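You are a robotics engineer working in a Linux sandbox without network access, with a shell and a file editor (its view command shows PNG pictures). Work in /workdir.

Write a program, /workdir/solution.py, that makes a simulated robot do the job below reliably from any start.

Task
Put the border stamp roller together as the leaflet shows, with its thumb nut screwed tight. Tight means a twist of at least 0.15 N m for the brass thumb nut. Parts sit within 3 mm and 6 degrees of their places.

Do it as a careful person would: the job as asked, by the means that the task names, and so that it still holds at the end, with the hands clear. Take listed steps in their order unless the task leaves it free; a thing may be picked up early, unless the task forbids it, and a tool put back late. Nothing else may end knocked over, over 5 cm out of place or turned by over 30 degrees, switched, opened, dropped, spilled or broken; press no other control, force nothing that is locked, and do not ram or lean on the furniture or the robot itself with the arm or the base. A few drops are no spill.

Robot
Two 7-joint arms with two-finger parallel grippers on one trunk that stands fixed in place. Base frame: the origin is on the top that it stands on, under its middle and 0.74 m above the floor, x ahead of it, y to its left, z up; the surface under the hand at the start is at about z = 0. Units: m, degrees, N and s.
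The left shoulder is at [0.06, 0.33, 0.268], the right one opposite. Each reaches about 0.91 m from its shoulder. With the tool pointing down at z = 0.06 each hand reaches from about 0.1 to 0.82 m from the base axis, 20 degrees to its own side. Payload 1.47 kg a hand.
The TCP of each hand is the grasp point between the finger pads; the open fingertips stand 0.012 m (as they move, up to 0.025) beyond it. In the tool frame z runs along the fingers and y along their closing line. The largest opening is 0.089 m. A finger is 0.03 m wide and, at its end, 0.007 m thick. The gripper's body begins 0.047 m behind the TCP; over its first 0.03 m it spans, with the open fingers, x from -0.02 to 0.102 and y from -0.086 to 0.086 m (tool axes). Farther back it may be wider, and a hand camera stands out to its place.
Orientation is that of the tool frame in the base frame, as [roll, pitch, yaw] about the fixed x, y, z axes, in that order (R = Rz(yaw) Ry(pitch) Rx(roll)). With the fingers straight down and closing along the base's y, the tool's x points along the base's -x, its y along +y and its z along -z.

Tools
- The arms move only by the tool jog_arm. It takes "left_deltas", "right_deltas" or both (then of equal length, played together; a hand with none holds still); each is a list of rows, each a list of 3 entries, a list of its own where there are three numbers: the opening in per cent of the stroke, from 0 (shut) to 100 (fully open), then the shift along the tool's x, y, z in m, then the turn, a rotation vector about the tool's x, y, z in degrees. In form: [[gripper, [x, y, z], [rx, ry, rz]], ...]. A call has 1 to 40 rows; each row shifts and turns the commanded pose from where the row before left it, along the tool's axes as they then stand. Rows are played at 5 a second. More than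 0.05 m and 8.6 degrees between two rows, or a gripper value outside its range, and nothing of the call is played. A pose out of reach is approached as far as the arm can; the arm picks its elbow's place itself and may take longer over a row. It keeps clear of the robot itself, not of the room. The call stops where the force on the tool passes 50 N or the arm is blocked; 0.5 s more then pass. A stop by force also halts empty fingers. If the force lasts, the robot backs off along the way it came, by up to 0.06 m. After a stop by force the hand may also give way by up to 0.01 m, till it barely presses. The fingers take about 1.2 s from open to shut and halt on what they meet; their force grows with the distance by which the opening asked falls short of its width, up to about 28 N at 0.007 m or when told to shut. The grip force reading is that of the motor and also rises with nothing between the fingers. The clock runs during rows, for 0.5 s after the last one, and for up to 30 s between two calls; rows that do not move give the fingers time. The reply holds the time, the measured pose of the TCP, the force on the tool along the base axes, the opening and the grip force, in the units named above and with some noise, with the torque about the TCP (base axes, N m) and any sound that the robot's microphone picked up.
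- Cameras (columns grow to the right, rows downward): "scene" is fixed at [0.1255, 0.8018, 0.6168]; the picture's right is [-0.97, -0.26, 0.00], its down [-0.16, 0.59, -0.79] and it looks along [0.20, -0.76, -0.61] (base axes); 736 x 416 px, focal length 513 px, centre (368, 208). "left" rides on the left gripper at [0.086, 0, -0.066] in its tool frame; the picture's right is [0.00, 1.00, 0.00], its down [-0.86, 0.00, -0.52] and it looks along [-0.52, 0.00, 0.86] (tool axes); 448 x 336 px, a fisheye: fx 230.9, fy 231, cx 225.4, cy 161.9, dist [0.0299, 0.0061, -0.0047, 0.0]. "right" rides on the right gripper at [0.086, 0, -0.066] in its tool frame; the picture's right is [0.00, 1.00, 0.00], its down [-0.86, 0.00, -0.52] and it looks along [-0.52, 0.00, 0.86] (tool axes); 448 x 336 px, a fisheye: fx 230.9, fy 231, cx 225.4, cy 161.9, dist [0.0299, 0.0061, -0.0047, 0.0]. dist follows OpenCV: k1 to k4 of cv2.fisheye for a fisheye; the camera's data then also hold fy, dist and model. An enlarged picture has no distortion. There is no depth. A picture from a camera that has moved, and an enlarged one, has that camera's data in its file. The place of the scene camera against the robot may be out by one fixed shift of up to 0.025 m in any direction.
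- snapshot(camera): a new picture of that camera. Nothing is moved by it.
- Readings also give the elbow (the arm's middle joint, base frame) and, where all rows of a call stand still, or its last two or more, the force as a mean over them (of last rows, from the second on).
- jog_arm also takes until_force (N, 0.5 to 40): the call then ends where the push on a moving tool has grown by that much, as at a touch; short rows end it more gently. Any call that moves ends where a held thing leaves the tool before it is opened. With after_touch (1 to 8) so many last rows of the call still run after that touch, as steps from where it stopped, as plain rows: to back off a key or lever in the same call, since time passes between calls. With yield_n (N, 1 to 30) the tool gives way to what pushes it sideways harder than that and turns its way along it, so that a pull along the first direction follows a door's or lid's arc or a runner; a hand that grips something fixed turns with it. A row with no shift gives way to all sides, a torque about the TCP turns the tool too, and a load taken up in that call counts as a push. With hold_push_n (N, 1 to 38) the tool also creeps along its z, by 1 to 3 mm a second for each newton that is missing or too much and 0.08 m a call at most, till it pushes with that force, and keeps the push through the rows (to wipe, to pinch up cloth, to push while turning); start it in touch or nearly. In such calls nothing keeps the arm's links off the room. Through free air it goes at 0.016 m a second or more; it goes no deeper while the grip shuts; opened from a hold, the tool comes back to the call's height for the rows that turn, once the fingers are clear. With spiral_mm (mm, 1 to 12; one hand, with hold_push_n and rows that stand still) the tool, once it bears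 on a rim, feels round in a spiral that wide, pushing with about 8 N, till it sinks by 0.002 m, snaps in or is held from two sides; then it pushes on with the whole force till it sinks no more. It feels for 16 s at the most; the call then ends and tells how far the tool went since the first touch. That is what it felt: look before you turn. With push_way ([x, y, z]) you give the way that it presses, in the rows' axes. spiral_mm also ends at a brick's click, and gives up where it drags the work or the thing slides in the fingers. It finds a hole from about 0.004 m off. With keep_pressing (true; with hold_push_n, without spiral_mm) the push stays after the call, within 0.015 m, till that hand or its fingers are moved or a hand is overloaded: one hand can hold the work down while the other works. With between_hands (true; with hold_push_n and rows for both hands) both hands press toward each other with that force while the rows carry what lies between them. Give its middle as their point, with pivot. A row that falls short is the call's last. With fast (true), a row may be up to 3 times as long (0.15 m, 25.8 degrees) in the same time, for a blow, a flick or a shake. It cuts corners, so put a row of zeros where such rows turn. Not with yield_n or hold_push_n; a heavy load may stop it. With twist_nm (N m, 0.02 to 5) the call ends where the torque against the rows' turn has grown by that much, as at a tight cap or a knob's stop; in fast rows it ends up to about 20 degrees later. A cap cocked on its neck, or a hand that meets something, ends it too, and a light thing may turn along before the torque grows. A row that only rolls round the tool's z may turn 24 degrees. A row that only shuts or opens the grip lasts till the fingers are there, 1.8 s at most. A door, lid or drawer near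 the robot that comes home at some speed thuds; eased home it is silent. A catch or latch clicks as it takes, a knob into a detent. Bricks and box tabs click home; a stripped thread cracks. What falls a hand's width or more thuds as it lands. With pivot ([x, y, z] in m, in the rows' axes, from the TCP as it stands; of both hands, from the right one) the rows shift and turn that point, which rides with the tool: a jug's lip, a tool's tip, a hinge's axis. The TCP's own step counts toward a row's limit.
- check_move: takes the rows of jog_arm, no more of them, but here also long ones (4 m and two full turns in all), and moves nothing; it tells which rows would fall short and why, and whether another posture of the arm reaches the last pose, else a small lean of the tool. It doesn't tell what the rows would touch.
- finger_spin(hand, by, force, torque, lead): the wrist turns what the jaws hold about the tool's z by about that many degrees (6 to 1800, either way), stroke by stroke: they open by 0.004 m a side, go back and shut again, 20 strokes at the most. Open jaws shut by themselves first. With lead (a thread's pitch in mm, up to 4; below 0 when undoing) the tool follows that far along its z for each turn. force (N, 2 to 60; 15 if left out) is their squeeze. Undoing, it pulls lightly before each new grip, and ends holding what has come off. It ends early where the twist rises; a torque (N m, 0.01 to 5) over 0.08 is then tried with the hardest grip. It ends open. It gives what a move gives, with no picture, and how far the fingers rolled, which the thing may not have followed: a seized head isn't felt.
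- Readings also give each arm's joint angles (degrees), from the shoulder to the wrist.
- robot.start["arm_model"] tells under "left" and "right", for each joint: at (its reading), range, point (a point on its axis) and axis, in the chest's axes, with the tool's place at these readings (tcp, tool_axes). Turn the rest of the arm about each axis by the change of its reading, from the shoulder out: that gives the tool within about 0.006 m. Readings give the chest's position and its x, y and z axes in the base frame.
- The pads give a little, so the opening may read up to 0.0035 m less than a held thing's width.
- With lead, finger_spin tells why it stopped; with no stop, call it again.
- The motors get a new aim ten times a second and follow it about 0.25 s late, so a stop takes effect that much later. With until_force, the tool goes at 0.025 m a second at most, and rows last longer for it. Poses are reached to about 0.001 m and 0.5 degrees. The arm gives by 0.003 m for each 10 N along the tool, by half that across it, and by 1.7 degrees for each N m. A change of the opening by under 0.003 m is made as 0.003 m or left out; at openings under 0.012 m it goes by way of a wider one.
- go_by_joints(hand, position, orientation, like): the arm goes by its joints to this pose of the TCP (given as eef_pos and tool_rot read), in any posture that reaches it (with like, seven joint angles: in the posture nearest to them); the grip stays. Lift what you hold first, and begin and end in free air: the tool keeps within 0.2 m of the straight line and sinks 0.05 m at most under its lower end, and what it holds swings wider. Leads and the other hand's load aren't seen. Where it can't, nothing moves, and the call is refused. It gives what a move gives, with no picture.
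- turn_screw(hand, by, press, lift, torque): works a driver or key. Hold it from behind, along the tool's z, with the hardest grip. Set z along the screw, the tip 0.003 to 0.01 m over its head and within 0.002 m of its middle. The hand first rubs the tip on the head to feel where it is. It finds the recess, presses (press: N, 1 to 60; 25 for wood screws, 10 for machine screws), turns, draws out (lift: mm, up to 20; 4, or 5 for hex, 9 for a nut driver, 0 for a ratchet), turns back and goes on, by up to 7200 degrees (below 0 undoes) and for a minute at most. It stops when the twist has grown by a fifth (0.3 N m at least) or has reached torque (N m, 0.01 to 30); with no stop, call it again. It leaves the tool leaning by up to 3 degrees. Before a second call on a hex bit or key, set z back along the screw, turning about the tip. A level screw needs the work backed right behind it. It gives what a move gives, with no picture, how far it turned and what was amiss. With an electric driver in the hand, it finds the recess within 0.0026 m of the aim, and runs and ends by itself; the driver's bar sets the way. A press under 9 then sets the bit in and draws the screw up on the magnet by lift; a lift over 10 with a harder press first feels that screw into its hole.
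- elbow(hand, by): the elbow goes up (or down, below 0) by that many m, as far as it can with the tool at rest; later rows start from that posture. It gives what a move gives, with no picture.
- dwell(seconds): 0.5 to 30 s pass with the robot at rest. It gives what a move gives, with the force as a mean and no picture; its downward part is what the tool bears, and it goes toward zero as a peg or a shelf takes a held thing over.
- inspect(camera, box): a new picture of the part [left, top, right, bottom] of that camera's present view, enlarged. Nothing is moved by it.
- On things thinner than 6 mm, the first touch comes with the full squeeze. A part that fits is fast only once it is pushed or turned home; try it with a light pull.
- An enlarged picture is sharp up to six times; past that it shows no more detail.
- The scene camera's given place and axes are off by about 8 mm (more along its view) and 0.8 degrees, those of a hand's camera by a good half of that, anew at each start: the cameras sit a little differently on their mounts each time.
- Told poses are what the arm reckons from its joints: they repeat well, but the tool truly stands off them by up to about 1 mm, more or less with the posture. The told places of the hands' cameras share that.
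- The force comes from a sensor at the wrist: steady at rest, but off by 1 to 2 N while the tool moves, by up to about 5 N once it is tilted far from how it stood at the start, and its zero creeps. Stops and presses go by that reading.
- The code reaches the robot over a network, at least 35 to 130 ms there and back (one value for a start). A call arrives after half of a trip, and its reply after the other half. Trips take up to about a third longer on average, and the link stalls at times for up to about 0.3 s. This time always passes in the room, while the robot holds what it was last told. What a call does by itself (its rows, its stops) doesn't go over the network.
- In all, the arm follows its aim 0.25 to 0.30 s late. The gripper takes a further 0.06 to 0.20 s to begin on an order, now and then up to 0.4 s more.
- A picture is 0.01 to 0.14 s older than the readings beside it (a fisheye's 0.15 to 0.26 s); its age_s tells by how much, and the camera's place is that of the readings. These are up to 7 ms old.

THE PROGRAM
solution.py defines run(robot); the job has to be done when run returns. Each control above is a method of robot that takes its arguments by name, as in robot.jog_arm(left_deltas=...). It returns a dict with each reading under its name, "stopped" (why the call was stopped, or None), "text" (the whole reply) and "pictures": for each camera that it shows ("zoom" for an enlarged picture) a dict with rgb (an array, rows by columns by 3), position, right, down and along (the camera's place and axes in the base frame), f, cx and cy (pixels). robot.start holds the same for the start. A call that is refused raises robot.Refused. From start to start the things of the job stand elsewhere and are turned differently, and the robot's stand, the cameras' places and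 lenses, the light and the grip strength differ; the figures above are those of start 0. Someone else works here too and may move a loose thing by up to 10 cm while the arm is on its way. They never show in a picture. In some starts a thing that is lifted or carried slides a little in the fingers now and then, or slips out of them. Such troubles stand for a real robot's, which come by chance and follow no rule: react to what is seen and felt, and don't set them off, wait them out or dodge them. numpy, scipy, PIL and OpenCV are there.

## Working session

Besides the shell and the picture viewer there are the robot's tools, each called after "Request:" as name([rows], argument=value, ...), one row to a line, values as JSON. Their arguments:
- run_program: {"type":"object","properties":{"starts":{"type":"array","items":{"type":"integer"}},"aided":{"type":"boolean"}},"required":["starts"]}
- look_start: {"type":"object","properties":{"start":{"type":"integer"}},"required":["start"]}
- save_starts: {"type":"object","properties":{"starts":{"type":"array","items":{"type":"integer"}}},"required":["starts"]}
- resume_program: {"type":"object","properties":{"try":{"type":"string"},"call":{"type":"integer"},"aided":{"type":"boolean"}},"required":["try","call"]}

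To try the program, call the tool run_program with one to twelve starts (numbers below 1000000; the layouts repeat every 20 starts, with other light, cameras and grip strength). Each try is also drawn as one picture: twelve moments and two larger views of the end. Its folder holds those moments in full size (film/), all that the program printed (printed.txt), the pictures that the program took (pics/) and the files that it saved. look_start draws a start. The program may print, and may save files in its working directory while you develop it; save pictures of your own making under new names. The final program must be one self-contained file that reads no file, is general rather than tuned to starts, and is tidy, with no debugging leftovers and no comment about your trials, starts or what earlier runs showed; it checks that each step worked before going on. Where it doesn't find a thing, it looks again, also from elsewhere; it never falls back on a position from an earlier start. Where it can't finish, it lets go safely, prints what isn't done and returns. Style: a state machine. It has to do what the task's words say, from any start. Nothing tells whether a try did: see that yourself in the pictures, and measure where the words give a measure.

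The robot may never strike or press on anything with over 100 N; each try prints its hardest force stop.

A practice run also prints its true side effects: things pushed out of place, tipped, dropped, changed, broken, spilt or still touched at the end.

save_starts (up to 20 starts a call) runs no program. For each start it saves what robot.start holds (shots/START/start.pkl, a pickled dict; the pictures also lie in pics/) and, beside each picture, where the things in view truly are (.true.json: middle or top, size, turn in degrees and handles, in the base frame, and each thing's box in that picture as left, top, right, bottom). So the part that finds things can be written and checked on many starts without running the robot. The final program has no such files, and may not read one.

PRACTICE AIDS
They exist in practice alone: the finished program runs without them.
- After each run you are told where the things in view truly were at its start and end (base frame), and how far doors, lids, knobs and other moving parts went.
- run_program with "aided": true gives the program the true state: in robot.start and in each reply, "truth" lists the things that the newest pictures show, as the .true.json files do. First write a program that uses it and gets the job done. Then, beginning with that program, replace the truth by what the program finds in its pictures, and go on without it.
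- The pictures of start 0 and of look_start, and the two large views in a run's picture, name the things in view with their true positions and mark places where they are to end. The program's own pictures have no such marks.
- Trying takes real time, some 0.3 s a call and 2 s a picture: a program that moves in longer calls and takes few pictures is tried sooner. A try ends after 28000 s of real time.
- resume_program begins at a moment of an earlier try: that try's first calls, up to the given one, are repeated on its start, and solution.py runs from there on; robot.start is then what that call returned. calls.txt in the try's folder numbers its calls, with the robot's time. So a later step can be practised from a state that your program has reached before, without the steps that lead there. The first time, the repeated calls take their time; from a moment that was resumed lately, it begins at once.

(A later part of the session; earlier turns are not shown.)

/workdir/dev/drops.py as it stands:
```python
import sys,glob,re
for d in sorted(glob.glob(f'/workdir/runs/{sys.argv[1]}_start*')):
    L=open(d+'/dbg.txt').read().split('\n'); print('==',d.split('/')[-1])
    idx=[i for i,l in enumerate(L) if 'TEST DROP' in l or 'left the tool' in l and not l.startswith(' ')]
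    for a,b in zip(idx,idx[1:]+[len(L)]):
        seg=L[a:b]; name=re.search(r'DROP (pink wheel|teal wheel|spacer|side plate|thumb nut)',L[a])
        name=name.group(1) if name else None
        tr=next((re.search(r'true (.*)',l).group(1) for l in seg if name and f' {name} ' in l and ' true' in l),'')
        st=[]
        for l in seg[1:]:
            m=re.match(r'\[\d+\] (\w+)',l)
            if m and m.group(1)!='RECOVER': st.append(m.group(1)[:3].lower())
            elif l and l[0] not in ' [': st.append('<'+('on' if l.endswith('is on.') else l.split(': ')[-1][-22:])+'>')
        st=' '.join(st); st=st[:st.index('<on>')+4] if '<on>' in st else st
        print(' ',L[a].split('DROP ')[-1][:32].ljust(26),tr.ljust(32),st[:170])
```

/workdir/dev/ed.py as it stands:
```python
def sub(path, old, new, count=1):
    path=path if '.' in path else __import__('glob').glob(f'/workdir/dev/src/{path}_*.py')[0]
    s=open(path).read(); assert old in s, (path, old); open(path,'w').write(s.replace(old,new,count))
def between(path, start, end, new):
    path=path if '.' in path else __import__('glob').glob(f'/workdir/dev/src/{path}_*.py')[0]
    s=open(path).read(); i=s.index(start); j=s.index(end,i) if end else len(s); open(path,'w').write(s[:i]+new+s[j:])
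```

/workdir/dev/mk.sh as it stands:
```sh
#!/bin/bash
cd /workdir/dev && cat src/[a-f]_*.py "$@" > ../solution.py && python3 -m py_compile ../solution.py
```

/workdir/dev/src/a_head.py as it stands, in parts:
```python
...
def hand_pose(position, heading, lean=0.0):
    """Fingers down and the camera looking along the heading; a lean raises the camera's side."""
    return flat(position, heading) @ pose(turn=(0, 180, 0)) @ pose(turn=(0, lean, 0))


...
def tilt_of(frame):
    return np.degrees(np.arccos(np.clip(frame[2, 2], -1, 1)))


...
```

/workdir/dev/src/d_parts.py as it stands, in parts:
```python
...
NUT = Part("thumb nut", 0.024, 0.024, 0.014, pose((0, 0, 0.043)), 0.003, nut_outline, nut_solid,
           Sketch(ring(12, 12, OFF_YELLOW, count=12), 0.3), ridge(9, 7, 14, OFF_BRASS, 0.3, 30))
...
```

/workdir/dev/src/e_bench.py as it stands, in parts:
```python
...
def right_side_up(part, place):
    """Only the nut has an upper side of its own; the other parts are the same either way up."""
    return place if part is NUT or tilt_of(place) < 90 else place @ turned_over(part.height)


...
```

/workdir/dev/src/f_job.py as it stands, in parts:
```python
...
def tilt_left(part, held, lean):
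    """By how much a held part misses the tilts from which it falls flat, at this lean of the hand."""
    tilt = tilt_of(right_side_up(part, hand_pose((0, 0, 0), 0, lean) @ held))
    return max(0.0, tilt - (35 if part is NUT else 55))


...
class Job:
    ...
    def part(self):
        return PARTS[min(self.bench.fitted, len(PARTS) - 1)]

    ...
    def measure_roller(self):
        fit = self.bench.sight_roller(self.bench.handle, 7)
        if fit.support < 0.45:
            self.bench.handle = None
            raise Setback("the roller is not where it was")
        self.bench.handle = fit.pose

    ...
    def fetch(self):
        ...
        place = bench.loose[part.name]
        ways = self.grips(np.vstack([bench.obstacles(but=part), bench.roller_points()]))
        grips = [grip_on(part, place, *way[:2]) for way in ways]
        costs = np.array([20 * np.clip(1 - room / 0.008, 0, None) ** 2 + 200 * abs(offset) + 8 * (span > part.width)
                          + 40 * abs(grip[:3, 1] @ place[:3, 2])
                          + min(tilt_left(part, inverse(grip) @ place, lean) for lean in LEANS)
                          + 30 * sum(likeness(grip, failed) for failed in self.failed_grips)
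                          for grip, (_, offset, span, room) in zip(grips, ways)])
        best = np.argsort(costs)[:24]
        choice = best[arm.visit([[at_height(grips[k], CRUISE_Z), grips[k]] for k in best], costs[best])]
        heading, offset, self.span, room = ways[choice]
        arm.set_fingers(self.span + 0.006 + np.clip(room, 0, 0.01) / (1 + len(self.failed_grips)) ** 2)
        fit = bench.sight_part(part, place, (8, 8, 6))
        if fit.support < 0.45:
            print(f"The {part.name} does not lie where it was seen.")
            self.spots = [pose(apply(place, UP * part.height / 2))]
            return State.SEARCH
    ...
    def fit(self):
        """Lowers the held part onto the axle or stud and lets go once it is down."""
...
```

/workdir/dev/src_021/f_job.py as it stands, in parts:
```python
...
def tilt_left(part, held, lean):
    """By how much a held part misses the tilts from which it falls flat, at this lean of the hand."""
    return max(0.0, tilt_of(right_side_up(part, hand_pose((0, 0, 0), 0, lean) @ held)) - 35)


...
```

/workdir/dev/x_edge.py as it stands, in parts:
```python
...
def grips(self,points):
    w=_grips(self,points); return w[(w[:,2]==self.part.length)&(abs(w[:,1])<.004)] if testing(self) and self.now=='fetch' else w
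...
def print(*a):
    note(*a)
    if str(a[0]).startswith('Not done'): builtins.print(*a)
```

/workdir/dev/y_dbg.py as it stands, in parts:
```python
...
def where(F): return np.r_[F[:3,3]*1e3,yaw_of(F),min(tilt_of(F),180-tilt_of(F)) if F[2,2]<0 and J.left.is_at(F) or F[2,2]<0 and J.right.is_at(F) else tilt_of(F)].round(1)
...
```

```bash
cd /workdir/runs; grep -B8 -A3 "^Arrange" 024_start73/dbg.txt | cut -c1-220; awk '/TEST DROP side plate/{p=1} /TEST DROP thumb/{p=0} p' 024_start72/dbg.txt | grep -v "tray\|roller\|thumb nut\|side plate 0.[0-3]" | cut -c1-170 | head -90
```

```text
    v12 side plate 0.79 at [ 351.5 -131.9   14.4   81.7    0. ] d [ 1.8  2.7  6.4 -2.3]  true [ 350. -130.   14.] -98.0 0
    v13 side plate 0.80 at [ 353.5 -134.3   10.    80.9    2.5] d [-0.3  0.5  2.  -3. ]  true [ 350. -130.   14.] -98.0 0
    v14 thumb nut 0.97 at [ 266.9 -154.3    6.7   -0.9    0. ] d [ 0.9 -2.3 -1.3 -0.9]  true [ 266. -153.    6.] -98.0 0
[10] ARRANGE fitted=0
    v15 roller 0.76 at [251.8  20.4   1.   88.4   0. ] d [ 0.4  2.5  0.5 -0.1] 
      [28] left jog_arm 12 {'until_force': 4.0} [253.1  72.1  32.9  88.5   0.2] F [0. 0. 0.] Tz 0.01 w 41.6  
      [30] left jog_arm 1 {} [253.1  72.1  32.9  88.5   0.1] F [0.  0.  0.3] Tz -0.02 w 22.0  
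      [32] left jog_arm 4 {} [258.   73.4  63.8  88.6   0.2] F [-0.8 -0.2  0.8] Tz 0.02 w 5.6 stopped in row 1 (left hand): the held thing left the tool; the comman 
Arrange: the left hand did not arrive: stopped in row 1 (left hand): the held thing left the tool; the commanded pose is now the measured one.
[32] RECOVER fitted=0
[36] SURVEY fitted=0
    v16 tray 0.98 at [ 306.1 -123.9    0.    81.5    0. ] d [-1.9 -0.4  0.   0.5] 
Fetch: TEST DROP side plate free.
[477] RECOVER fitted=3
[479] SURVEY fitted=3
    v116 side plate 0.47 at [320.4 569.   11.5  96.1  27.2] d [ 0.3 -6.4  3.5  3.3]  true [283.  25.   9.] 168.0 90
    v122 side plate 0.43 at [271.5 169.5   2.4 101.7  29. ] d [-8.2  3.4 -5.6  5.9]  true [283.  25.   9.] 168.0 90
    v124 side plate 0.50 at [281.9  21.4   7.1 169.4  37.9] d [-7.8 -1.1 -0.9  2.8]  true [283.  25.   9.] 168.0 90
    v128 side plate 0.42 at [271.9 159.4  11.2 107.1  20.1] d [  0.2 -10.5   3.2  -1.3]  true [283.  25.   9.] 168.0 90
    v133 side plate 0.64 at [286.7 539.4   2.6   5.3  12.5] d [-5.8 -4.  -5.4 -0. ]  true [283.  25.   9.] 168.0 90
    v144 side plate 0.41 at [254.5 552.1   0.4  80.1  33.9] d [-4.2  3.1 -7.6 -8.8]  true [283.  25.   9.] 168.0 90
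The side plate is not in plain sight.
[509] SEARCH fitted=3
    v148 side plate 0.71 at [282.8  27.8  12.6 168.6  61. ] d [0.2 0.4 2.5 0.1]  true [283.  25.   9.] 168.0 90
    v149 side plate 0.62 at [283.8  25.4  10.9 -10.7  74.1] d [ 0.   0.1 -0.  -0.2]  true [283.  25.   9.] 168.0 90
    v150 side plate 0.63 at [284.3  24.7  11.6 168.1  75.6] d [ 0.8 -0.2  0.   0.1]  true [283.  25.   9.] 168.0 90
    v151 side plate 0.62 at [285.6  29.3  17.1  -4.8 118.9] d [-1.5  1.  -2.   0.5]  true [283.  25.   9.] 168.0 90
[520] FETCH fitted=3
    v152 side plate 0.83 at [284.8  30.5   9.5 169.   57.6] d [-1.4 -4.2  1.2  0.5]  true [283.  25.   9.] 168.0 90
      [532] left jog_arm 14 {'until_force': 4.0} [ 283.2   21.6   19.2 -101.1    0.2] F [ 0.  -0.4 -0.1] Tz 0.0 w 84.0  
      [533] left jog_arm 1 {} [ 283.3   21.2   20.2 -101.2    0.1] F [ 0.  -1.8  2.4] Tz 0.0 w 78.0  
[537] SET_DOWN fitted=3
      [549] left jog_arm 37 {'until_force': 4.0} [ 200.3   99.6   22.  -120.     0.1] F [ 0.6 -0.3  0.9] Tz 0.01 w 78.0 stopped in row 35 (left hand): the force on the to
[552] SURVEY fitted=3
    v163 side plate 0.58 at [287.9 540.8   4.  176.2  10.7] d [-0.2  3.2 -4.   2.5]  true [202. 103.   9.] 150.0 90
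    v178 side plate 0.65 at [287.6 536.5   6.7   1.1  11.3] d [-2.4 -5.5 -1.3  1.2]  true [202. 103.   9.] 150.0 90
[574] FETCH fitted=3
    v180 side plate 0.44 at [286.8 541.6   6.3   0.   39.6] d [-0.6  5.1  0.5 -1. ]  true [202. 103.   9.] 150.0 90
The side plate does not lie where it was seen.
[584] SEARCH fitted=3
    v182 side plate 0.40 at [287.1 546.2   9.4   0.2  10.8] d [0.1 0.1 0.2 0. ]  true [202. 103.   9.] 150.0 90
    v184 side plate 0.40 at [292.2 546.3   9.8   0.1   9.9] d [-0.4  0.1  0.1 -0. ]  true [202. 103.   9.] 150.0 90
[591] SURVEY fitted=3
    v193 side plate 0.48 at [321.5 569.8   9.5  94.5  25. ] d [-0.7 -5.5  1.5  0.9]  true [202. 103.   9.] 150.0 90
    v194 side plate 0.43 at [250.1 559.8  10.6  89.5   0. ] d [-1.   7.8  2.6  5.5]  true [202. 103.   9.] 150.0 90
    v195 side plate 0.59 at [257.4 564.8  13.4  91.7  11.5] d [4.7 1.1 5.4 7.9]  true [202. 103.   9.] 150.0 90
    v205 side plate 0.43 at [201.4 100.9   9.2 153.3  39.1] d [-1.9 -4.1  1.2  0.4]  true [202. 103.   9.] 150.0 90
    v214 side plate 0.44 at [321.4 563.4   9.6  90.5  29.5] d [  3.   -2.1   1.6 -10. ]  true [202. 103.   9.] 150.0 90
    v224 side plate 0.41 at [259.1 167.3  33.4 -65.3   1.4] d [-0.  -0.1 -0.1 -0.1]  true [202. 103.   9.] 150.0 90
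The side plate is not in plain sight.
[627] SEARCH fitted=3
    v225 side plate 0.66 at [204.6 102.8  13.5 149.7  68.4] d [-0.1  0.   2.   0. ]  true [202. 103.   9.] 150.0 90
    v226 side plate 0.66 at [200.9 100.8  12.5 149.2  88.9] d [ 0.2 -0.1  0.  -0.6]  true [202. 103.   9.] 150.0 90
    v227 side plate 0.65 at [203.  104.2  12.6 149.5  91.1] d [-0.  -0.  -0.  -0.1]  true [202. 103.   9.] 150.0 90
    v228 side plate 0.78 at [208.  106.7  12.1 -25.  112.8] d [ 0.1 -0.   1.4  0.2]  true [202. 103.   9.] 150.0 90
[639] FETCH fitted=3
    v229 side plate 0.91 at [204.1 107.5   9.4 -23.4  60.8] d [-3.2  2.8  1.8  0.5]  true [202. 103.   9.] 150.0 90
      [650] left jog_arm 14 {'until_force': 4.0} [ 204.8  109.2   19.7 -113.3    0.1] F [ 0.4 -0.5 -0.2] Tz 0.01 w 88.9  
      [652] left jog_arm 1 {} [ 204.6  109.5   19.8 -113.3    0.1] F [ 0.1 -0.5  0.2] Tz 0.01 w 78.0  
[655] SET_DOWN fitted=3
      [664] left jog_arm 37 {'until_force': 4.0} [ 200.1   39.9   19.7 -119.9    0.2] F [ 0.2 -0.7  0. ] Tz 0.01 w 78.0 stopped in row 36 (left hand): the force on the to
[668] SURVEY fitted=3
    v238 side plate 0.55 at [257.3 563.   14.5  91.5  11.1] d [4.9 1.2 6.5 7.5]  true [197.  34.   9.] 143.0 90
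    v253 side plate 0.61 at [294.6 540.    2.3 172.3  14.4] d [-5.   3.5 -5.7 -2.6]  true [197.  34.   9.] 143.0 90
    v268 side plate 0.64 at [288.  560.2   0.3   9.7  36.9] d [-1.2 -5.7 -7.7  0. ]  true [197.  34.   9.] 143.0 90
The side plate is not in plain sight.
[695] SEARCH fitted=3
    v270 side plate 0.67 at [195.9  35.   12.  143.1  76.8] d [-0.1 -0.2 -0.   0.1]  true [197.  34.   9.] 143.0 90
    v271 side plate 0.68 at [198.4  35.   12.3 143.   90.5] d [ 0. -0.  0.  0.]  true [197.  34.   9.] 143.0 90
    v272 side plate 0.63 at [198.9  32.3  12.2 143.1  78.2] d [ 1.1  0.1 -0.   0.2]  true [197.  34.   9.] 143.0 90
    v273 side plate 0.69 at [200.3  34.7  13.2 142.8  63.4] d [-0.3  0.3  2.6  0.2]  true [197.  34.   9.] 143.0 90
[706] FETCH fitted=3
    v274 side plate 0.96 at [200.7  39.4   7.  142.9  60.5] d [ 2.6 -7.3  0.8  0.2]  true [197.  34.   9.] 143.0 90
      [718] left jog_arm 15 {'until_force': 4.0} [ 202.1   40.6   18.1 -127.2    0.1] F [-0.2 -0.6 -0.3] Tz 0.0 w 88.6  
      [720] left jog_arm 1 {} [ 202.1   40.9   18.2 -127.2    0.1] F [-0.2 -0.5 -0.1] Tz 0.0 w 78.0  
[723] SET_DOWN fitted=3
      [743] left jog_arm 37 {'until_force': 4.0} [200.7 122.7  20.1  90.   67.8] F [0.3 0.8 0.8] Tz 0.04 w 78.0 stopped in row 37 (left hand): the force on the tool chang
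[747] SURVEY fitted=3
    v278 side plate 1.00 at [200.9 129.5   1.3   0.9   0. ] d [ 0.9  1.5 -6.7  0.9]  true [200. 130.   0.] 1.0 0
[757] FETCH fitted=3
    v280 side plate 1.00 at [199.3 129.8   0.8   0.9   0. ] d [-1.6  0.3 -0.5 -0. ]  true [200. 130.   0.] 1.0 0
      [773] left jog_arm 13 {'until_force': 4.0} [ 199.3  129.5   24.3 -179.     0.1] F [-0.5  0.1  1.5] Tz -0.01 w 38.5  
      [774] left jog_arm 1 {} [ 199.8  129.1   25.3 -179.     0.1] F [ 0.2 -0.6  3.3] Tz -0.01 w 22.0  
[777] FIT fitted=3
      [779] left go_by_joints 0 {} [ 219.1  123.9   90.8 -114.5    0.2] F [ 0.3 -0.7 -0.3] Tz 0.0 w 0.0 stopped (left hand): the held thing left the tool; the commanded p
Fit: stopped (left hand): the held thing left the tool; the commanded pose is now the measured one.
[779] RECOVER fitted=3
[782] SURVEY fitted=3
    v284 side plate 1.00 at [216.8 124.1   0.9  45.8   0. ] d [ 2.1  0.8 -7.1 -2.2]  true [216. 124.   0.] 46.0 180
[789] FETCH fitted=3
    v286 side plate 0.99 at [216.2 123.9   0.7  45.7   0. ] d [-0.6  0.3 -0.2 -0.1]  true [216. 124.   0.] 46.0 180
      [804] left jog_arm 13 {'until_force': 4.0} [ 216.4  123.8   24.5 -134.4    0.3] F [ 0.1 -0.4 -0.2] Tz 0.01 w 37.4  
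      [805] left jog_arm 1 {} [ 216.7  123.6   25.3 -134.3    0.1] F [-0.2  0.2  3.2] Tz -0.01 w 22.0  
[809] FIT fitted=3
      [814] left go_by_joints 0 {} [277.1 108.7  90.9  63.9   0.6] F [ 0.3 -0.5 -0.2] Tz 0.0 w 0.0 stopped (left hand): the held thing left the tool; the commanded pose  
Fit: stopped (left hand): the held thing left the tool; the commanded pose is now the measured one.
[814] RECOVER fitted=3
[818] SURVEY fitted=3
    v290 side plate 0.71 at [262.4 100.8  12.8 162.3   0. ] d [ 1.7 -0.3  4.8  0.3]  true [262. 101.  15.] 160.0 23
    v291 side plate 0.99 at [263.5 101.3  12.2 160.6  19.4] d [ 0.9 -1.1  4.2  0.1]  true [262. 101.  15.] 160.0 23
[828] FETCH fitted=3
    v293 side plate 0.72 at [261.8 101.3  15.2 160.4  19.4] d [ 0.6  0.   3.3 -0.2]  true [262. 101.  15.] 160.0 23
```

```bash
cd /workdir/dev; cat > e3.py <<'E'
from ed import *
sub('f','''    tilt = tilt_of(right_side_up(part, hand_pose((0, 0, 0), 0, lean) @ held))
    return max(0.0, tilt - (35 if part is NUT else 55))''','''    return max(0.0, tilt_of(right_side_up(part, hand_pose((0, 0, 0), 0, lean) @ held)) - 35)''')
sub('f',"best = np.argsort(costs)[:24]","best = [np.where(ways[:, 0] == heading, costs, np.inf).argmin() for heading in np.unique(ways[:, 0])]")
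sub('f',"""        if fit.support < 0.45:
            print(f"The {part.name} does not lie where it was seen.")
""","""        if fit.support < 0.5:
            print(f"The {part.name} does not show where it was seen.")
            self.failed_grips.append(grips[choice])
""")
E
python3 e3.py; ./mk.sh y_dbg.py x_edge.py; grep -n "teal wheel\|thumb nut" ../runs/024_start72/dbg.txt | grep -v "    v" | head; awk '/The spacer is on/{p=1} /The teal wheel is on/{p=0} p' ../runs/024_start72/dbg.txt | grep -v "    v" | cut -c1-170 | head -20
```

```text
171:The teal wheel is on.
457:Fetch: TEST DROP thumb nut roller.
473:The thumb nut is not in plain sight.
507:The thumb nut is on.
The spacer is on.
[292] SURVEY fitted=2
[302] FETCH fitted=2
      [319] left jog_arm 12 {'until_force': 4.0} [196.5 428.2  30.8  15.   15.2] F [ 0.3 -0.5 -0.4] Tz -0.01 w 67.5  
      [321] left jog_arm 1 {} [196.8 428.2  31.7  15.   15.1] F [-0.9 -1.3  4. ] Tz -0.01 w 51.4  
Fetch: go_by_joints was refused: it found no way there; nothing moved.
[326] RECOVER fitted=2
[329] FIT fitted=2
    held [ -1.3  -0.4 -26.4  -0.1  14.7   0. ]
      rel seat [-0.66  0.23 31.89 -0.12] aim err [ 0.83 -1.06  2.69]
Fit: the left hand did not arrive: out of reach.
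[342] RECOVER fitted=2
[344] FIT fitted=2
    held [ -0.5  -0.2 -26.6  -0.1  14.6   0. ]
      rel seat [-0.66 -0.49 32.4  -0.05] aim err [ 0.16 -1.42  3.21]
Fit: the left hand did not arrive: out of reach.
[350] RECOVER fitted=2
[353] SET_DOWN fitted=2
      [362] left jog_arm 37 {'until_force': 4.0} [200.8  70.1  33.1  60.2   0.1] F [ 0.3 -0.4  0. ] Tz 0.0 w 51.1 stopped in row 29 (left hand): the force on the tool cha
[366] SURVEY fitted=2
```

Request:
run_program(starts=[74,75,76,77], aided=true)

```text
start 74: the program ran to its end; ended at 732 s after 570 calls; force stops 0; side effects: none; picture: runs/025_start74/film.png
truly, at the start (base frame, m): roller handle middle [0.34, 0.135, 0.025], turned -18.0 degrees; pink stamp wheel middle [0.344, 0.334, 0.012], turned -87.0 degrees; black spacer middle [0.304, -0.028, 0.017], turned -123.0 degrees; teal stamp wheel middle [0.26, 0.376, 0.011], turned -87.0 degrees; steel side plate middle [0.352, -0.101, 0.016], turned -123.0 degrees; brass thumb nut middle [0.266, -0.087, 0.013], turned -123.0 degrees; roller fittings tray middle [0.314, -0.076, 0.009], turned -123.0 degrees; roller leaflet middle [0.603, 0.158, 0.133], turned -87.0 degrees; stamp wheel tray middle [0.301, 0.357, 0.008], turned -87.0 degrees
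truly, at the end (base frame, m): roller handle middle [0.33, 0.122, 0.025], turned -42.0 degrees; pink stamp wheel middle [0.27, 0.177, 0.01], turned -29.0 degrees; teal stamp wheel middle [0.27, 0.177, 0.027], turned 35.0 degrees; steel side plate middle [0.289, 0.159, 0.035], turned 138.0 degrees; brass thumb nut middle [0.27, 0.177, 0.05], turned -19.0 degrees; roller fittings tray middle [0.314, -0.076, 0.009], turned -123.0 degrees; stamp wheel tray middle [0.301, 0.36, 0.008], turned -87.0 degrees; roller leaflet middle [0.603, 0.158, 0.133], turned -87.0 degrees

start 75: the program ran to its end; ended at 920 s after 705 calls; force stops 0; side effects: none; picture: runs/025_start75/film.png
truly, at the start (base frame, m): roller handle middle [0.425, 0.056, 0.025], turned -83.0 degrees; pink stamp wheel middle [0.339, 0.274, 0.012], turned -79.0 degrees; black spacer middle [0.215, -0.089, 0.017], turned -76.0 degrees; teal stamp wheel middle [0.25, 0.303, 0.011], turned -79.0 degrees; steel side plate middle [0.301, -0.104, 0.016], turned -76.0 degrees; brass thumb nut middle [0.231, -0.157, 0.013], turned -76.0 degrees; roller leaflet middle [0.569, 0.082, 0.133], turned -91.0 degrees; roller fittings tray middle [0.257, -0.115, 0.009], turned -76.0 degrees; stamp wheel tray middle [0.293, 0.291, 0.008], turned -79.0 degrees
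truly, at the end (base frame, m): roller handle middle [0.364, 0.067, 0.025], turned -65.0 degrees; pink stamp wheel middle [0.33, 0.14, 0.01], turned 36.0 degrees; teal stamp wheel middle [0.329, 0.14, 0.027], turned -63.0 degrees; steel side plate middle [0.341, 0.117, 0.035], turned -65.0 degrees; brass thumb nut middle [0.329, 0.141, 0.05], turned 107.0 degrees; stamp wheel tray middle [0.289, 0.291, 0.008], turned -79.0 degrees; roller leaflet middle [0.569, 0.082, 0.133], turned -91.0 degrees; roller fittings tray middle [0.257, -0.116, 0.009], turned -76.0 degrees; iron type holder middle [0.34, 0.59, 0.011], turned -90.0 degrees

start 76: the program ran to its end; ended at 1092 s after 932 calls; force stops 0; side effects: none; picture: runs/025_start76/film.png
truly, at the start (base frame, m): roller handle middle [0.243, 0.077, 0.025], turned -15.0 degrees; pink stamp wheel middle [0.282, 0.282, 0.012], turned -93.0 degrees; black spacer middle [0.217, -0.094, 0.017], turned -120.0 degrees; teal stamp wheel middle [0.202, 0.331, 0.011], turned -93.0 degrees; steel side plate middle [0.269, -0.164, 0.016], turned -120.0 degrees; brass thumb nut middle [0.182, -0.155, 0.013], turned -120.0 degrees; roller leaflet middle [0.566, 0.037, 0.133], turned -90.0 degrees; roller fittings tray middle [0.23, -0.142, 0.009], turned -120.0 degrees; stamp wheel tray middle [0.241, 0.309, 0.008], turned -93.0 degrees
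truly, at the end (base frame, m): roller handle middle [0.311, 0.049, 0.025], turned -49.0 degrees; pink stamp wheel middle [0.258, 0.11, 0.01], turned -76.0 degrees; teal stamp wheel middle [0.259, 0.11, 0.027], turned 113.0 degrees; steel side plate middle [0.195, -0.223, 0.027], turned -22.0 degrees; brass thumb nut middle [0.182, -0.155, 0.013], turned -120.0 degrees; stamp wheel tray middle [0.241, 0.309, 0.008], turned -93.0 degrees; roller fittings tray middle [0.23, -0.142, 0.009], turned -120.0 degrees; roller leaflet middle [0.566, 0.037, 0.133], turned -90.0 degrees
Not done: the side plate is not on, the thumb nut is not on, the thumb nut is not tight.

start 77: the program ran to its end; ended at 771 s after 600 calls; force stops 0; side effects: none; picture: runs/025_start77/film.png
truly, at the start (base frame, m): roller handle middle [0.282, 0.101, 0.025], turned -50.0 degrees; pink stamp wheel middle [0.406, 0.359, 0.012], turned -84.0 degrees; black spacer middle [0.212, -0.093, 0.017], turned -81.0 degrees; teal stamp wheel middle [0.32, 0.396, 0.011], turned -84.0 degrees; steel side plate middle [0.296, -0.114, 0.016], turned -81.0 degrees; brass thumb nut middle [0.223, -0.162, 0.013], turned -81.0 degrees; roller leaflet middle [0.528, 0.013, 0.133], turned -100.0 degrees; stamp wheel tray middle [0.362, 0.38, 0.008], turned -84.0 degrees; roller fittings tray middle [0.252, -0.122, 0.009], turned -81.0 degrees
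truly, at the end (base frame, m): roller handle middle [0.282, 0.101, 0.025], turned -51.0 degrees; pink stamp wheel middle [0.231, 0.164, 0.01], turned -40.0 degrees; teal stamp wheel middle [0.231, 0.164, 0.027], turned 80.0 degrees; steel side plate middle [0.248, 0.144, 0.035], turned 129.0 degrees; brass thumb nut middle [0.231, 0.164, 0.05], turned 107.0 degrees; roller fittings tray middle [0.252, -0.122, 0.009], turned -81.0 degrees; roller leaflet middle [0.528, 0.013, 0.133], turned -100.0 degrees; stamp wheel tray middle [0.358, 0.378, 0.008], turned -83.0 degrees
```

```bash
cd /workdir/dev; sed -i 's/<is not in plain sight.>/?/' drops.py; python3 drops.py 025 | sed 's/<is not in plain sight.>/?/g'
```

```text
== 025_start74
  pink wheel outer.          [318. 488.   0.] 108.0 180       sur fet fit che <on>
  spacer roller.             [342. 175.   0.] 90.0 180        sur fet fit che <on>
  side plate inner.          [223. 347.   6.] 99.0 180        sur fet set sur fet fit
  Fit: stopped (left hand): the he                                  sur fet set sur fet fit che <on>
  Fetch: the left hand did not arr                                  sur fet
  thumb nut free.            [358. 141.   4.] -11.0 90        sur ? sea fet set sur fet fit che <on>
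== 025_start75
  pink wheel roller.         [373. 140.  20.] 151.0 90        sur fet fet set sur ? sea fet set sur fet fit che <on>
  spacer free.               [367. 412.   8.] 7.0 90          sur ? sea fet set sur fet fit che <on>
  teal wheel roller.         [281. 104.  21.] -2.0 90         sur ? sea fet set sur fet fit che <on>
  side plate free.           [234. 419.   0.] -46.0 180       sur fet fit che <on>
  thumb nut free.            [405. 340.   4.] -16.0 90        sur ? sea fet set sur fet fit che <on>
== 025_start76
  pink wheel roller.         [346.  73.  20.] 156.0 90        sur ? sea fet set sur fet fit che <on>
  spacer outer.              [263. 372.   6.] -48.0 0         sur fet fit che <on>
  teal wheel roller.         [423. -48.  21.] -48.0 90        sur ? sea fet set sur fet fit che <on>
  side plate inner.          [ 195. -223.   25.] -22.0 90     sur fet <how where it was seen.> sea sur ? sea <posture for the place.> sur fet <how where it was seen.> sea sur ? sea fet <
== 025_start77
  pink wheel inner.          [ 192. -129.    6.] 25.0 180     sur fet fit che <on>
  spacer roller.             [223. 231.   0.] -13.0 180       sur fet fit che <on>
  teal wheel outer.          [355. 433.   6.] -140.0 0        sur fet fit che <on>
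  side plate inner.          [371. 301.  15.] 3.0 90          sur fet <how where it was seen.> sea sur ? sea fet set sur fet fit che <on>
  thumb nut free.            [273. 426.  10.] -130.0 90       sur ? sea fet set sur fet fit che <on>
```

```bash
cd /workdir/dev; ls; wc -l src/*; cat /workdir/runs/025_start76/dbg.txt | tail -80
```

```text
a.png
b.png
cal006.pkl
drops.py
dv.py
e1.py
e2.py
e3.py
ed.py
fake.py
geo.py
kin0.py
kin1.py
mk.sh
mont.py
ov.py
s1.py
showd.py
sph.py
src
src_018
src_020
src_021
sv.py
t1.py
t10.py
t11.py
t2.py
t20.py
t21.py
t22.py
t23.py
t24.py
t25.py
t26.py
t27.py
t28.py
t3.py
t30.py
t31.py
t32.py
t33.py
t34.py
t35.py
t36.py
t37.py
t4.py
t5.py
t6.py
t7.py
t8.py
t9.py
top.py
tv.py
x1.py
x10.py
x2.py
x3.py
x4.py
x5.py
x6.py
x7.py
x8.py
x9.py
x_cam.py
x_dbg.py
x_drop.py
x_edge.py
x_lib.py
x_tumble.py
y_dbg.py
   68 src/a_head.py
  276 src/b_arm.py
  246 src/c_vision.py
  132 src/d_parts.py
  226 src/e_bench.py
  443 src/f_job.py
 1391 total
    v419 side plate 0.38 at [326.  516.4   5.7  89.8   0. ] d [ -4.8 -11.5  -2.3  -6.2]  true [ 195. -223.   25.] -22.0 90
    v420 side plate 0.45 at [319.8 524.3  14.2  93.4  24.4] d [ 3.7 -6.2  6.2 -0.7]  true [ 195. -223.   25.] -22.0 90
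    v421 side plate 0.33 at [274.7  89.5  32.7 -47.4   2.5] d [ 0.  -0.  -0.1  0. ]  true [ 195. -223.   25.] -22.0 90
    v422 thumb nut 0.96 at [ 182.3 -154.6    6.8   -6.9    0. ] d [ 0.3 -2.6 -1.2 -6.9]  true [ 182. -155.    6.] -120.0 0
    v423 side plate 0.20 at [290.9 105.4   8.9 108.7   0. ] d [ 1.7 -5.7  0.9  0.7]  true [ 195. -223.   25.] -22.0 90
    v424 side plate 0.32 at [291.4 103.4   8.5 104.4  13.8] d [-0.3 -5.6  0.5 -4.4]  true [ 195. -223.   25.] -22.0 90
    v425 side plate 0.25 at [265.6 104.    8.4  95.6   0. ] d [ -9.9  -4.7   0.4 -12.4]  true [ 195. -223.   25.] -22.0 90
    v426 side plate 0.24 at [269.8 107.3   6.7 100.9  13.1] d [-8.2 -9.7 -1.3 -6.6]  true [ 195. -223.   25.] -22.0 90
    v427 side plate 0.28 at [313.8  57.9   8.8 128.    0. ] d [ 0.   0.2  0.8 -4. ]  true [ 195. -223.   25.] -22.0 90
    v428 side plate 0.28 at [313.7  58.1   8.2 129.9   5.6] d [ 0.3  0.2  0.2 -2. ]  true [ 195. -223.   25.] -22.0 90
    v429 side plate 0.10 at [ 512.3 -388.9    0.5    1.6    0. ] d [-7.7  3.1 -7.5  1.6]  true [ 195. -223.   25.] -22.0 90
    v430 side plate 0.16 at [ 517.2 -383.3   -0.8    1.     4.6] d [-2.8  8.7 -8.8  1.1]  true [ 195. -223.   25.] -22.0 90
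    v431 side plate 0.25 at [269.8  93.1  32.4  77.1   3.6] d [-1.9 -1.1 -0.9  1. ]  true [ 195. -223.   25.] -22.0 90
    v432 side plate 0.23 at [277.4  80.5  11.  129.2   0. ] d [-3.5  5.   3.   9.2]  true [ 195. -223.   25.] -22.0 90
    v433 side plate 0.21 at [280.1  80.5  11.3 124.6  10.9] d [-4.8  2.7  3.3  4.7]  true [ 195. -223.   25.] -22.0 90
    v434 side plate 0.15 at [257.1 115.8   7.9   7.4   0. ] d [-0.9 -0.1 -0.1  1.4]  true [ 195. -223.   25.] -22.0 90
    v435 side plate 0.20 at [262.6 116.2   7.6  -0.   23.8] d [ 4.6 -0.3 -0.4 -4.2]  true [ 195. -223.   25.] -22.0 90
    v436 side plate 0.34 at [287.9 485.4   4.8   0.    0. ] d [-2.1 -4.6 -3.2  0. ]  true [ 195. -223.   25.] -22.0 90
    v437 side plate 0.59 at [298.2 486.3   6.4  -0.6  21.2] d [ 8.2 -3.7 -1.6 -0.7]  true [ 195. -223.   25.] -22.0 90
    v438 side plate 0.17 at [294.5  31.5  10.   90.2   0. ] d [-6.5  1.5  2.   0.2]  true [ 195. -223.   25.] -22.0 90
    v439 side plate 0.21 at [294.4  35.    8.8  90.5  11.4] d [-3.   1.6  0.8  0.6]  true [ 195. -223.   25.] -22.0 90
    v440 side plate 0.36 at [267.4 117.   33.4 -53.4   8.2] d [ 1.2 -0.5  0.4  0.1]  true [ 195. -223.   25.] -22.0 90
    v441 side plate 0.47 at [ 198.5 -237.3   10.1  158.1    0. ] d [-0.2 -0.9  2.1  2.1]  true [ 195. -223.   25.] -22.0 90
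    v442 side plate 0.50 at [ 197.8 -238.9   11.5  160.5   13.7] d [-0.2  0.9  3.5  4.2]  true [ 195. -223.   25.] -22.0 90
    v443 side plate 0.23 at [289.4  83.5   9.4 135.1   0. ] d [-9.5 -6.3  1.4 -8.9]  true [ 195. -223.   25.] -22.0 90
    v444 side plate 0.28 at [287.   83.1  12.7 136.8   9.4] d [-7.8 -4.5  4.7 -7. ]  true [ 195. -223.   25.] -22.0 90
    v445 side plate 0.37 at [289.3 512.7   6.1   0.2   0. ] d [  1.   -1.6  -1.9 -11.8]  true [ 195. -223.   25.] -22.0 90
    v446 side plate 0.66 at [288.  507.2   0.1   9.2  40.7] d [-1.4 -6.7 -7.9  0. ]  true [ 195. -223.   25.] -22.0 90
[1031] FETCH fitted=3
    v447 side plate 0.15 at [294.5 500.3   5.6   9.8  40.6] d [  4.6 -10.   -0.3   1.1]  true [ 195. -223.   25.] -22.0 90
The side plate does not show where it was seen.
[1043] SEARCH fitted=3
    v448 side plate 0.35 at [286.9 495.4   8.2   2.3  19. ] d [ 0.3  0.   0.9 -0.1]  true [ 195. -223.   25.] -22.0 90
    v449 side plate 0.30 at [278.2 513.6  -2.4  90.    0.5] d [ 0.1 -0.   0.   0. ]  true [ 195. -223.   25.] -22.0 90
    v450 side plate 0.31 at [297.9 491.4  -1.6   3.   35.5] d [ 0.  -0.2 -0.1  0.4]  true [ 195. -223.   25.] -22.0 90
    v451 side plate 0.30 at [278.1 512.6  -3.4  90.1   2.8] d [ 0.3 -0.1  0.3 -0. ]  true [ 195. -223.   25.] -22.0 90
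[1052] SURVEY fitted=3
    v452 tray 0.96 at [241.5 307.7  -0.   86.7   0. ] d [ 1.6  0.6 -0.  -0.3] 
    v453 tray 0.96 at [ 230.2 -141.5   -0.    60.3    0. ] d [-1.2 -0.9 -0.   0.3] 
    v454 roller 0.85 at [259.1 109.7   0.2 -49.4   0. ] d [-0.5  1.9 -0.3 -1.4] 
    v455 side plate 0.37 at [ 195.6 -234.     8.1  158.2    0. ] d [0.4 0.2 0.1 2.2]  true [ 195. -223.   25.] -22.0 90
    v456 side plate 0.46 at [ 196.3 -234.3    8.9  158.9    7.8] d [-0.4  0.2  0.9  3. ]  true [ 195. -223.   25.] -22.0 90
    v457 side plate 0.28 at [279.9  88.7  16.  130.7   0. ] d [-12.3  -6.6   8.   10.7]  true [ 195. -223.   25.] -22.0 90
    v458 side plate 0.25 at [272.6  92.2   8.  113.7  31.7] d [-5.6 -2.1 -0.  -1.7]  true [ 195. -223.   25.] -22.0 90
    v459 side plate 0.40 at [324.4 520.6  11.6  90.6   0. ] d [ -0.5 -10.4   3.6  -5.4]  true [ 195. -223.   25.] -22.0 90
    v460 side plate 0.47 at [319.9 524.   13.7  92.6  23.4] d [ 3.3 -6.3  5.7 -1.9]  true [ 195. -223.   25.] -22.0 90
    v461 side plate 0.38 at [250.2 510.9  10.7  89.8   0. ] d [2.2 6.1 2.7 5.8]  true [ 195. -223.   25.] -22.0 90
    v462 side plate 0.48 at [257.2 511.6  14.6  91.1   8.1] d [ 3.8 -0.8  6.6  6.8]  true [ 195. -223.   25.] -22.0 90
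    v463 side plate 0.35 at [276.8  90.7  32.9 -50.3   4.1] d [-0.4  0.  -0.2  0.7]  true [ 195. -223.   25.] -22.0 90
    v464 thumb nut 0.97 at [ 182.4 -154.8    7.4   -7.     0. ] d [ 0.4 -2.8 -0.6 -7. ]  true [ 182. -155.    6.] -120.0 0
    v465 side plate 0.21 at [290.6 105.7   8.7 108.7   0. ] d [ 2.1 -5.5  0.7  0.7]  true [ 195. -223.   25.] -22.0 90
    v466 side plate 0.34 at [291.1 103.7   8.4 104.4  14.2] d [ 0.  -5.3  0.4 -4.5]  true [ 195. -223.   25.] -22.0 90
    v467 side plate 0.12 at [299.1  72.7   6.4  -2.7   0. ] d [-6.9 -1.3 -1.6 -2.7]  true [ 195. -223.   25.] -22.0 90
    v468 side plate 0.17 at [295.5  77.7   7.   -1.6  31.7] d [-10.5   3.7  -1.   -1.8]  true [ 195. -223.   25.] -22.0 90
    v469 side plate 0.29 at [ 521.3 -386.6    4.9  165.     0. ] d [ 1.  -3.3 -3.1 -9. ]  true [ 195. -223.   25.] -22.0 90
    v470 side plate 0.17 at [ 519.3 -381.7   -0.5  174.7   22.5] d [ 3.5 -7.9 -8.5  1.6]  true [ 195. -223.   25.] -22.0 90
    v471 side plate 0.26 at [248.4 115.9   7.5  81.7   0. ] d [-0.  -0.4 -0.5 -2.3]  true [ 195. -223.   25.] -22.0 90
    v472 side plate 0.27 at [248.2 115.5   8.1  81.8   2. ] d [-0.4 -0.2  0.1 -2.2]  true [ 195. -223.   25.] -22.0 90
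    v473 side plate 0.31 at [269.   78.9  32.   -8.5  15.9] d [-0.5 -1.1 -0.7 -1.4]  true [ 195. -223.   25.] -22.0 90
    v474 side plate 0.17 at [280.2  80.2  11.  125.7   0. ] d [-5.2  2.7  3.   5.7]  true [ 195. -223.   25.] -22.0 90
    v475 side plate 0.30 at [281.4  79.5  10.2 122.5  13.3] d [-6.3  2.   2.2  1.9]  true [ 195. -223.   25.] -22.0 90
    v476 side plate 0.24 at [267.4 109.3  12.  129.8   0. ] d [-7.3 -2.9  4.  -8.2]  true [ 195. -223.   25.] -22.0 90
    v477 side plate 0.29 at [268.1 109.9   8.9 129.1  10.7] d [-7.5 -3.9  0.9 -8.8]  true [ 195. -223.   25.] -22.0 90
    v478 side plate 0.19 at [304.8  34.2  10.7 112.9   0. ] d [-6.3 -0.9  2.7  4.9]  true [ 195. -223.   25.] -22.0 90
    v479 side plate 0.22 at [305.1  39.5   8.3 116.3  16.5] d [-1.5 -2.8  0.3  7.9]  true [ 195. -223.   25.] -22.0 90
    v480 side plate 0.22 at [259.6 523.6  11.8  97.7   0. ] d [ 5.5 -0.8  3.8 -4.3]  true [ 195. -223.   25.] -22.0 90
    v481 side plate 0.46 at [257.7 522.   10.4  89.4  28.5] d [ 4.4  1.4  2.4 -9.3]  true [ 195. -223.   25.] -22.0 90
    v482 side plate 0.32 at [266.7 118.6  33.1 -52.    0.5] d [-0.  -0.   0.  -0.1]  true [ 195. -223.   25.] -22.0 90
    v483 side plate 0.48 at [ 199.9 -238.4    8.6  158.1    0. ] d [-0.1  0.4  0.6  2.1]  true [ 195. -223.   25.] -22.0 90
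    v484 side plate 0.48 at [ 199.5 -238.4    8.5  156.5    1.6] d [0.3 0.5 0.5 0.5]  true [ 195. -223.   25.] -22.0 90
    v485 side plate 0.27 at [289.5  83.7   9.8 136.4   0. ] d [-7.9 -5.3  1.8 -7.6]  true [ 195. -223.   25.] -22.0 90
    v486 side plate 0.29 at [288.   84.3  13.1 135.4   5.5] d [-6.3 -5.   5.1 -8.5]  true [ 195. -223.   25.] -22.0 90
    v487 side plate 0.27 at [249.7 518.9  15.9  80.9   0. ] d [ 8.   9.2  7.9 -3.1]  true [ 195. -223.   25.] -22.0 90
    v488 side plate 0.43 at [254.  512.2   9.   89.9  14.1] d [1.7 4.3 1.  5.9]  true [ 195. -223.   25.] -22.0 90
    v489 side plate 0.29 at [322.4 540.6   7.2  90.    0. ] d [-5.4 -8.4 -0.8 -0. ]  true [ 195. -223.   25.] -22.0 90
    v490 side plate 0.33 at [316.  545.4   8.6  89.8   3.7] d [-0.6 -2.   0.6 -0.2]  true [ 195. -223.   25.] -22.0 90
    v491 side plate 0.37 at [278.4  89.8  34.5 -50.3  11. ] d [2.7 2.3 1.8 0. ]  true [ 195. -223.   25.] -22.0 90
The side plate is not in plain sight.
[1088] GIVE_UP fitted=3
Not done: the side plate is not on, the thumb nut is not on, the thumb nut is not tight.
```

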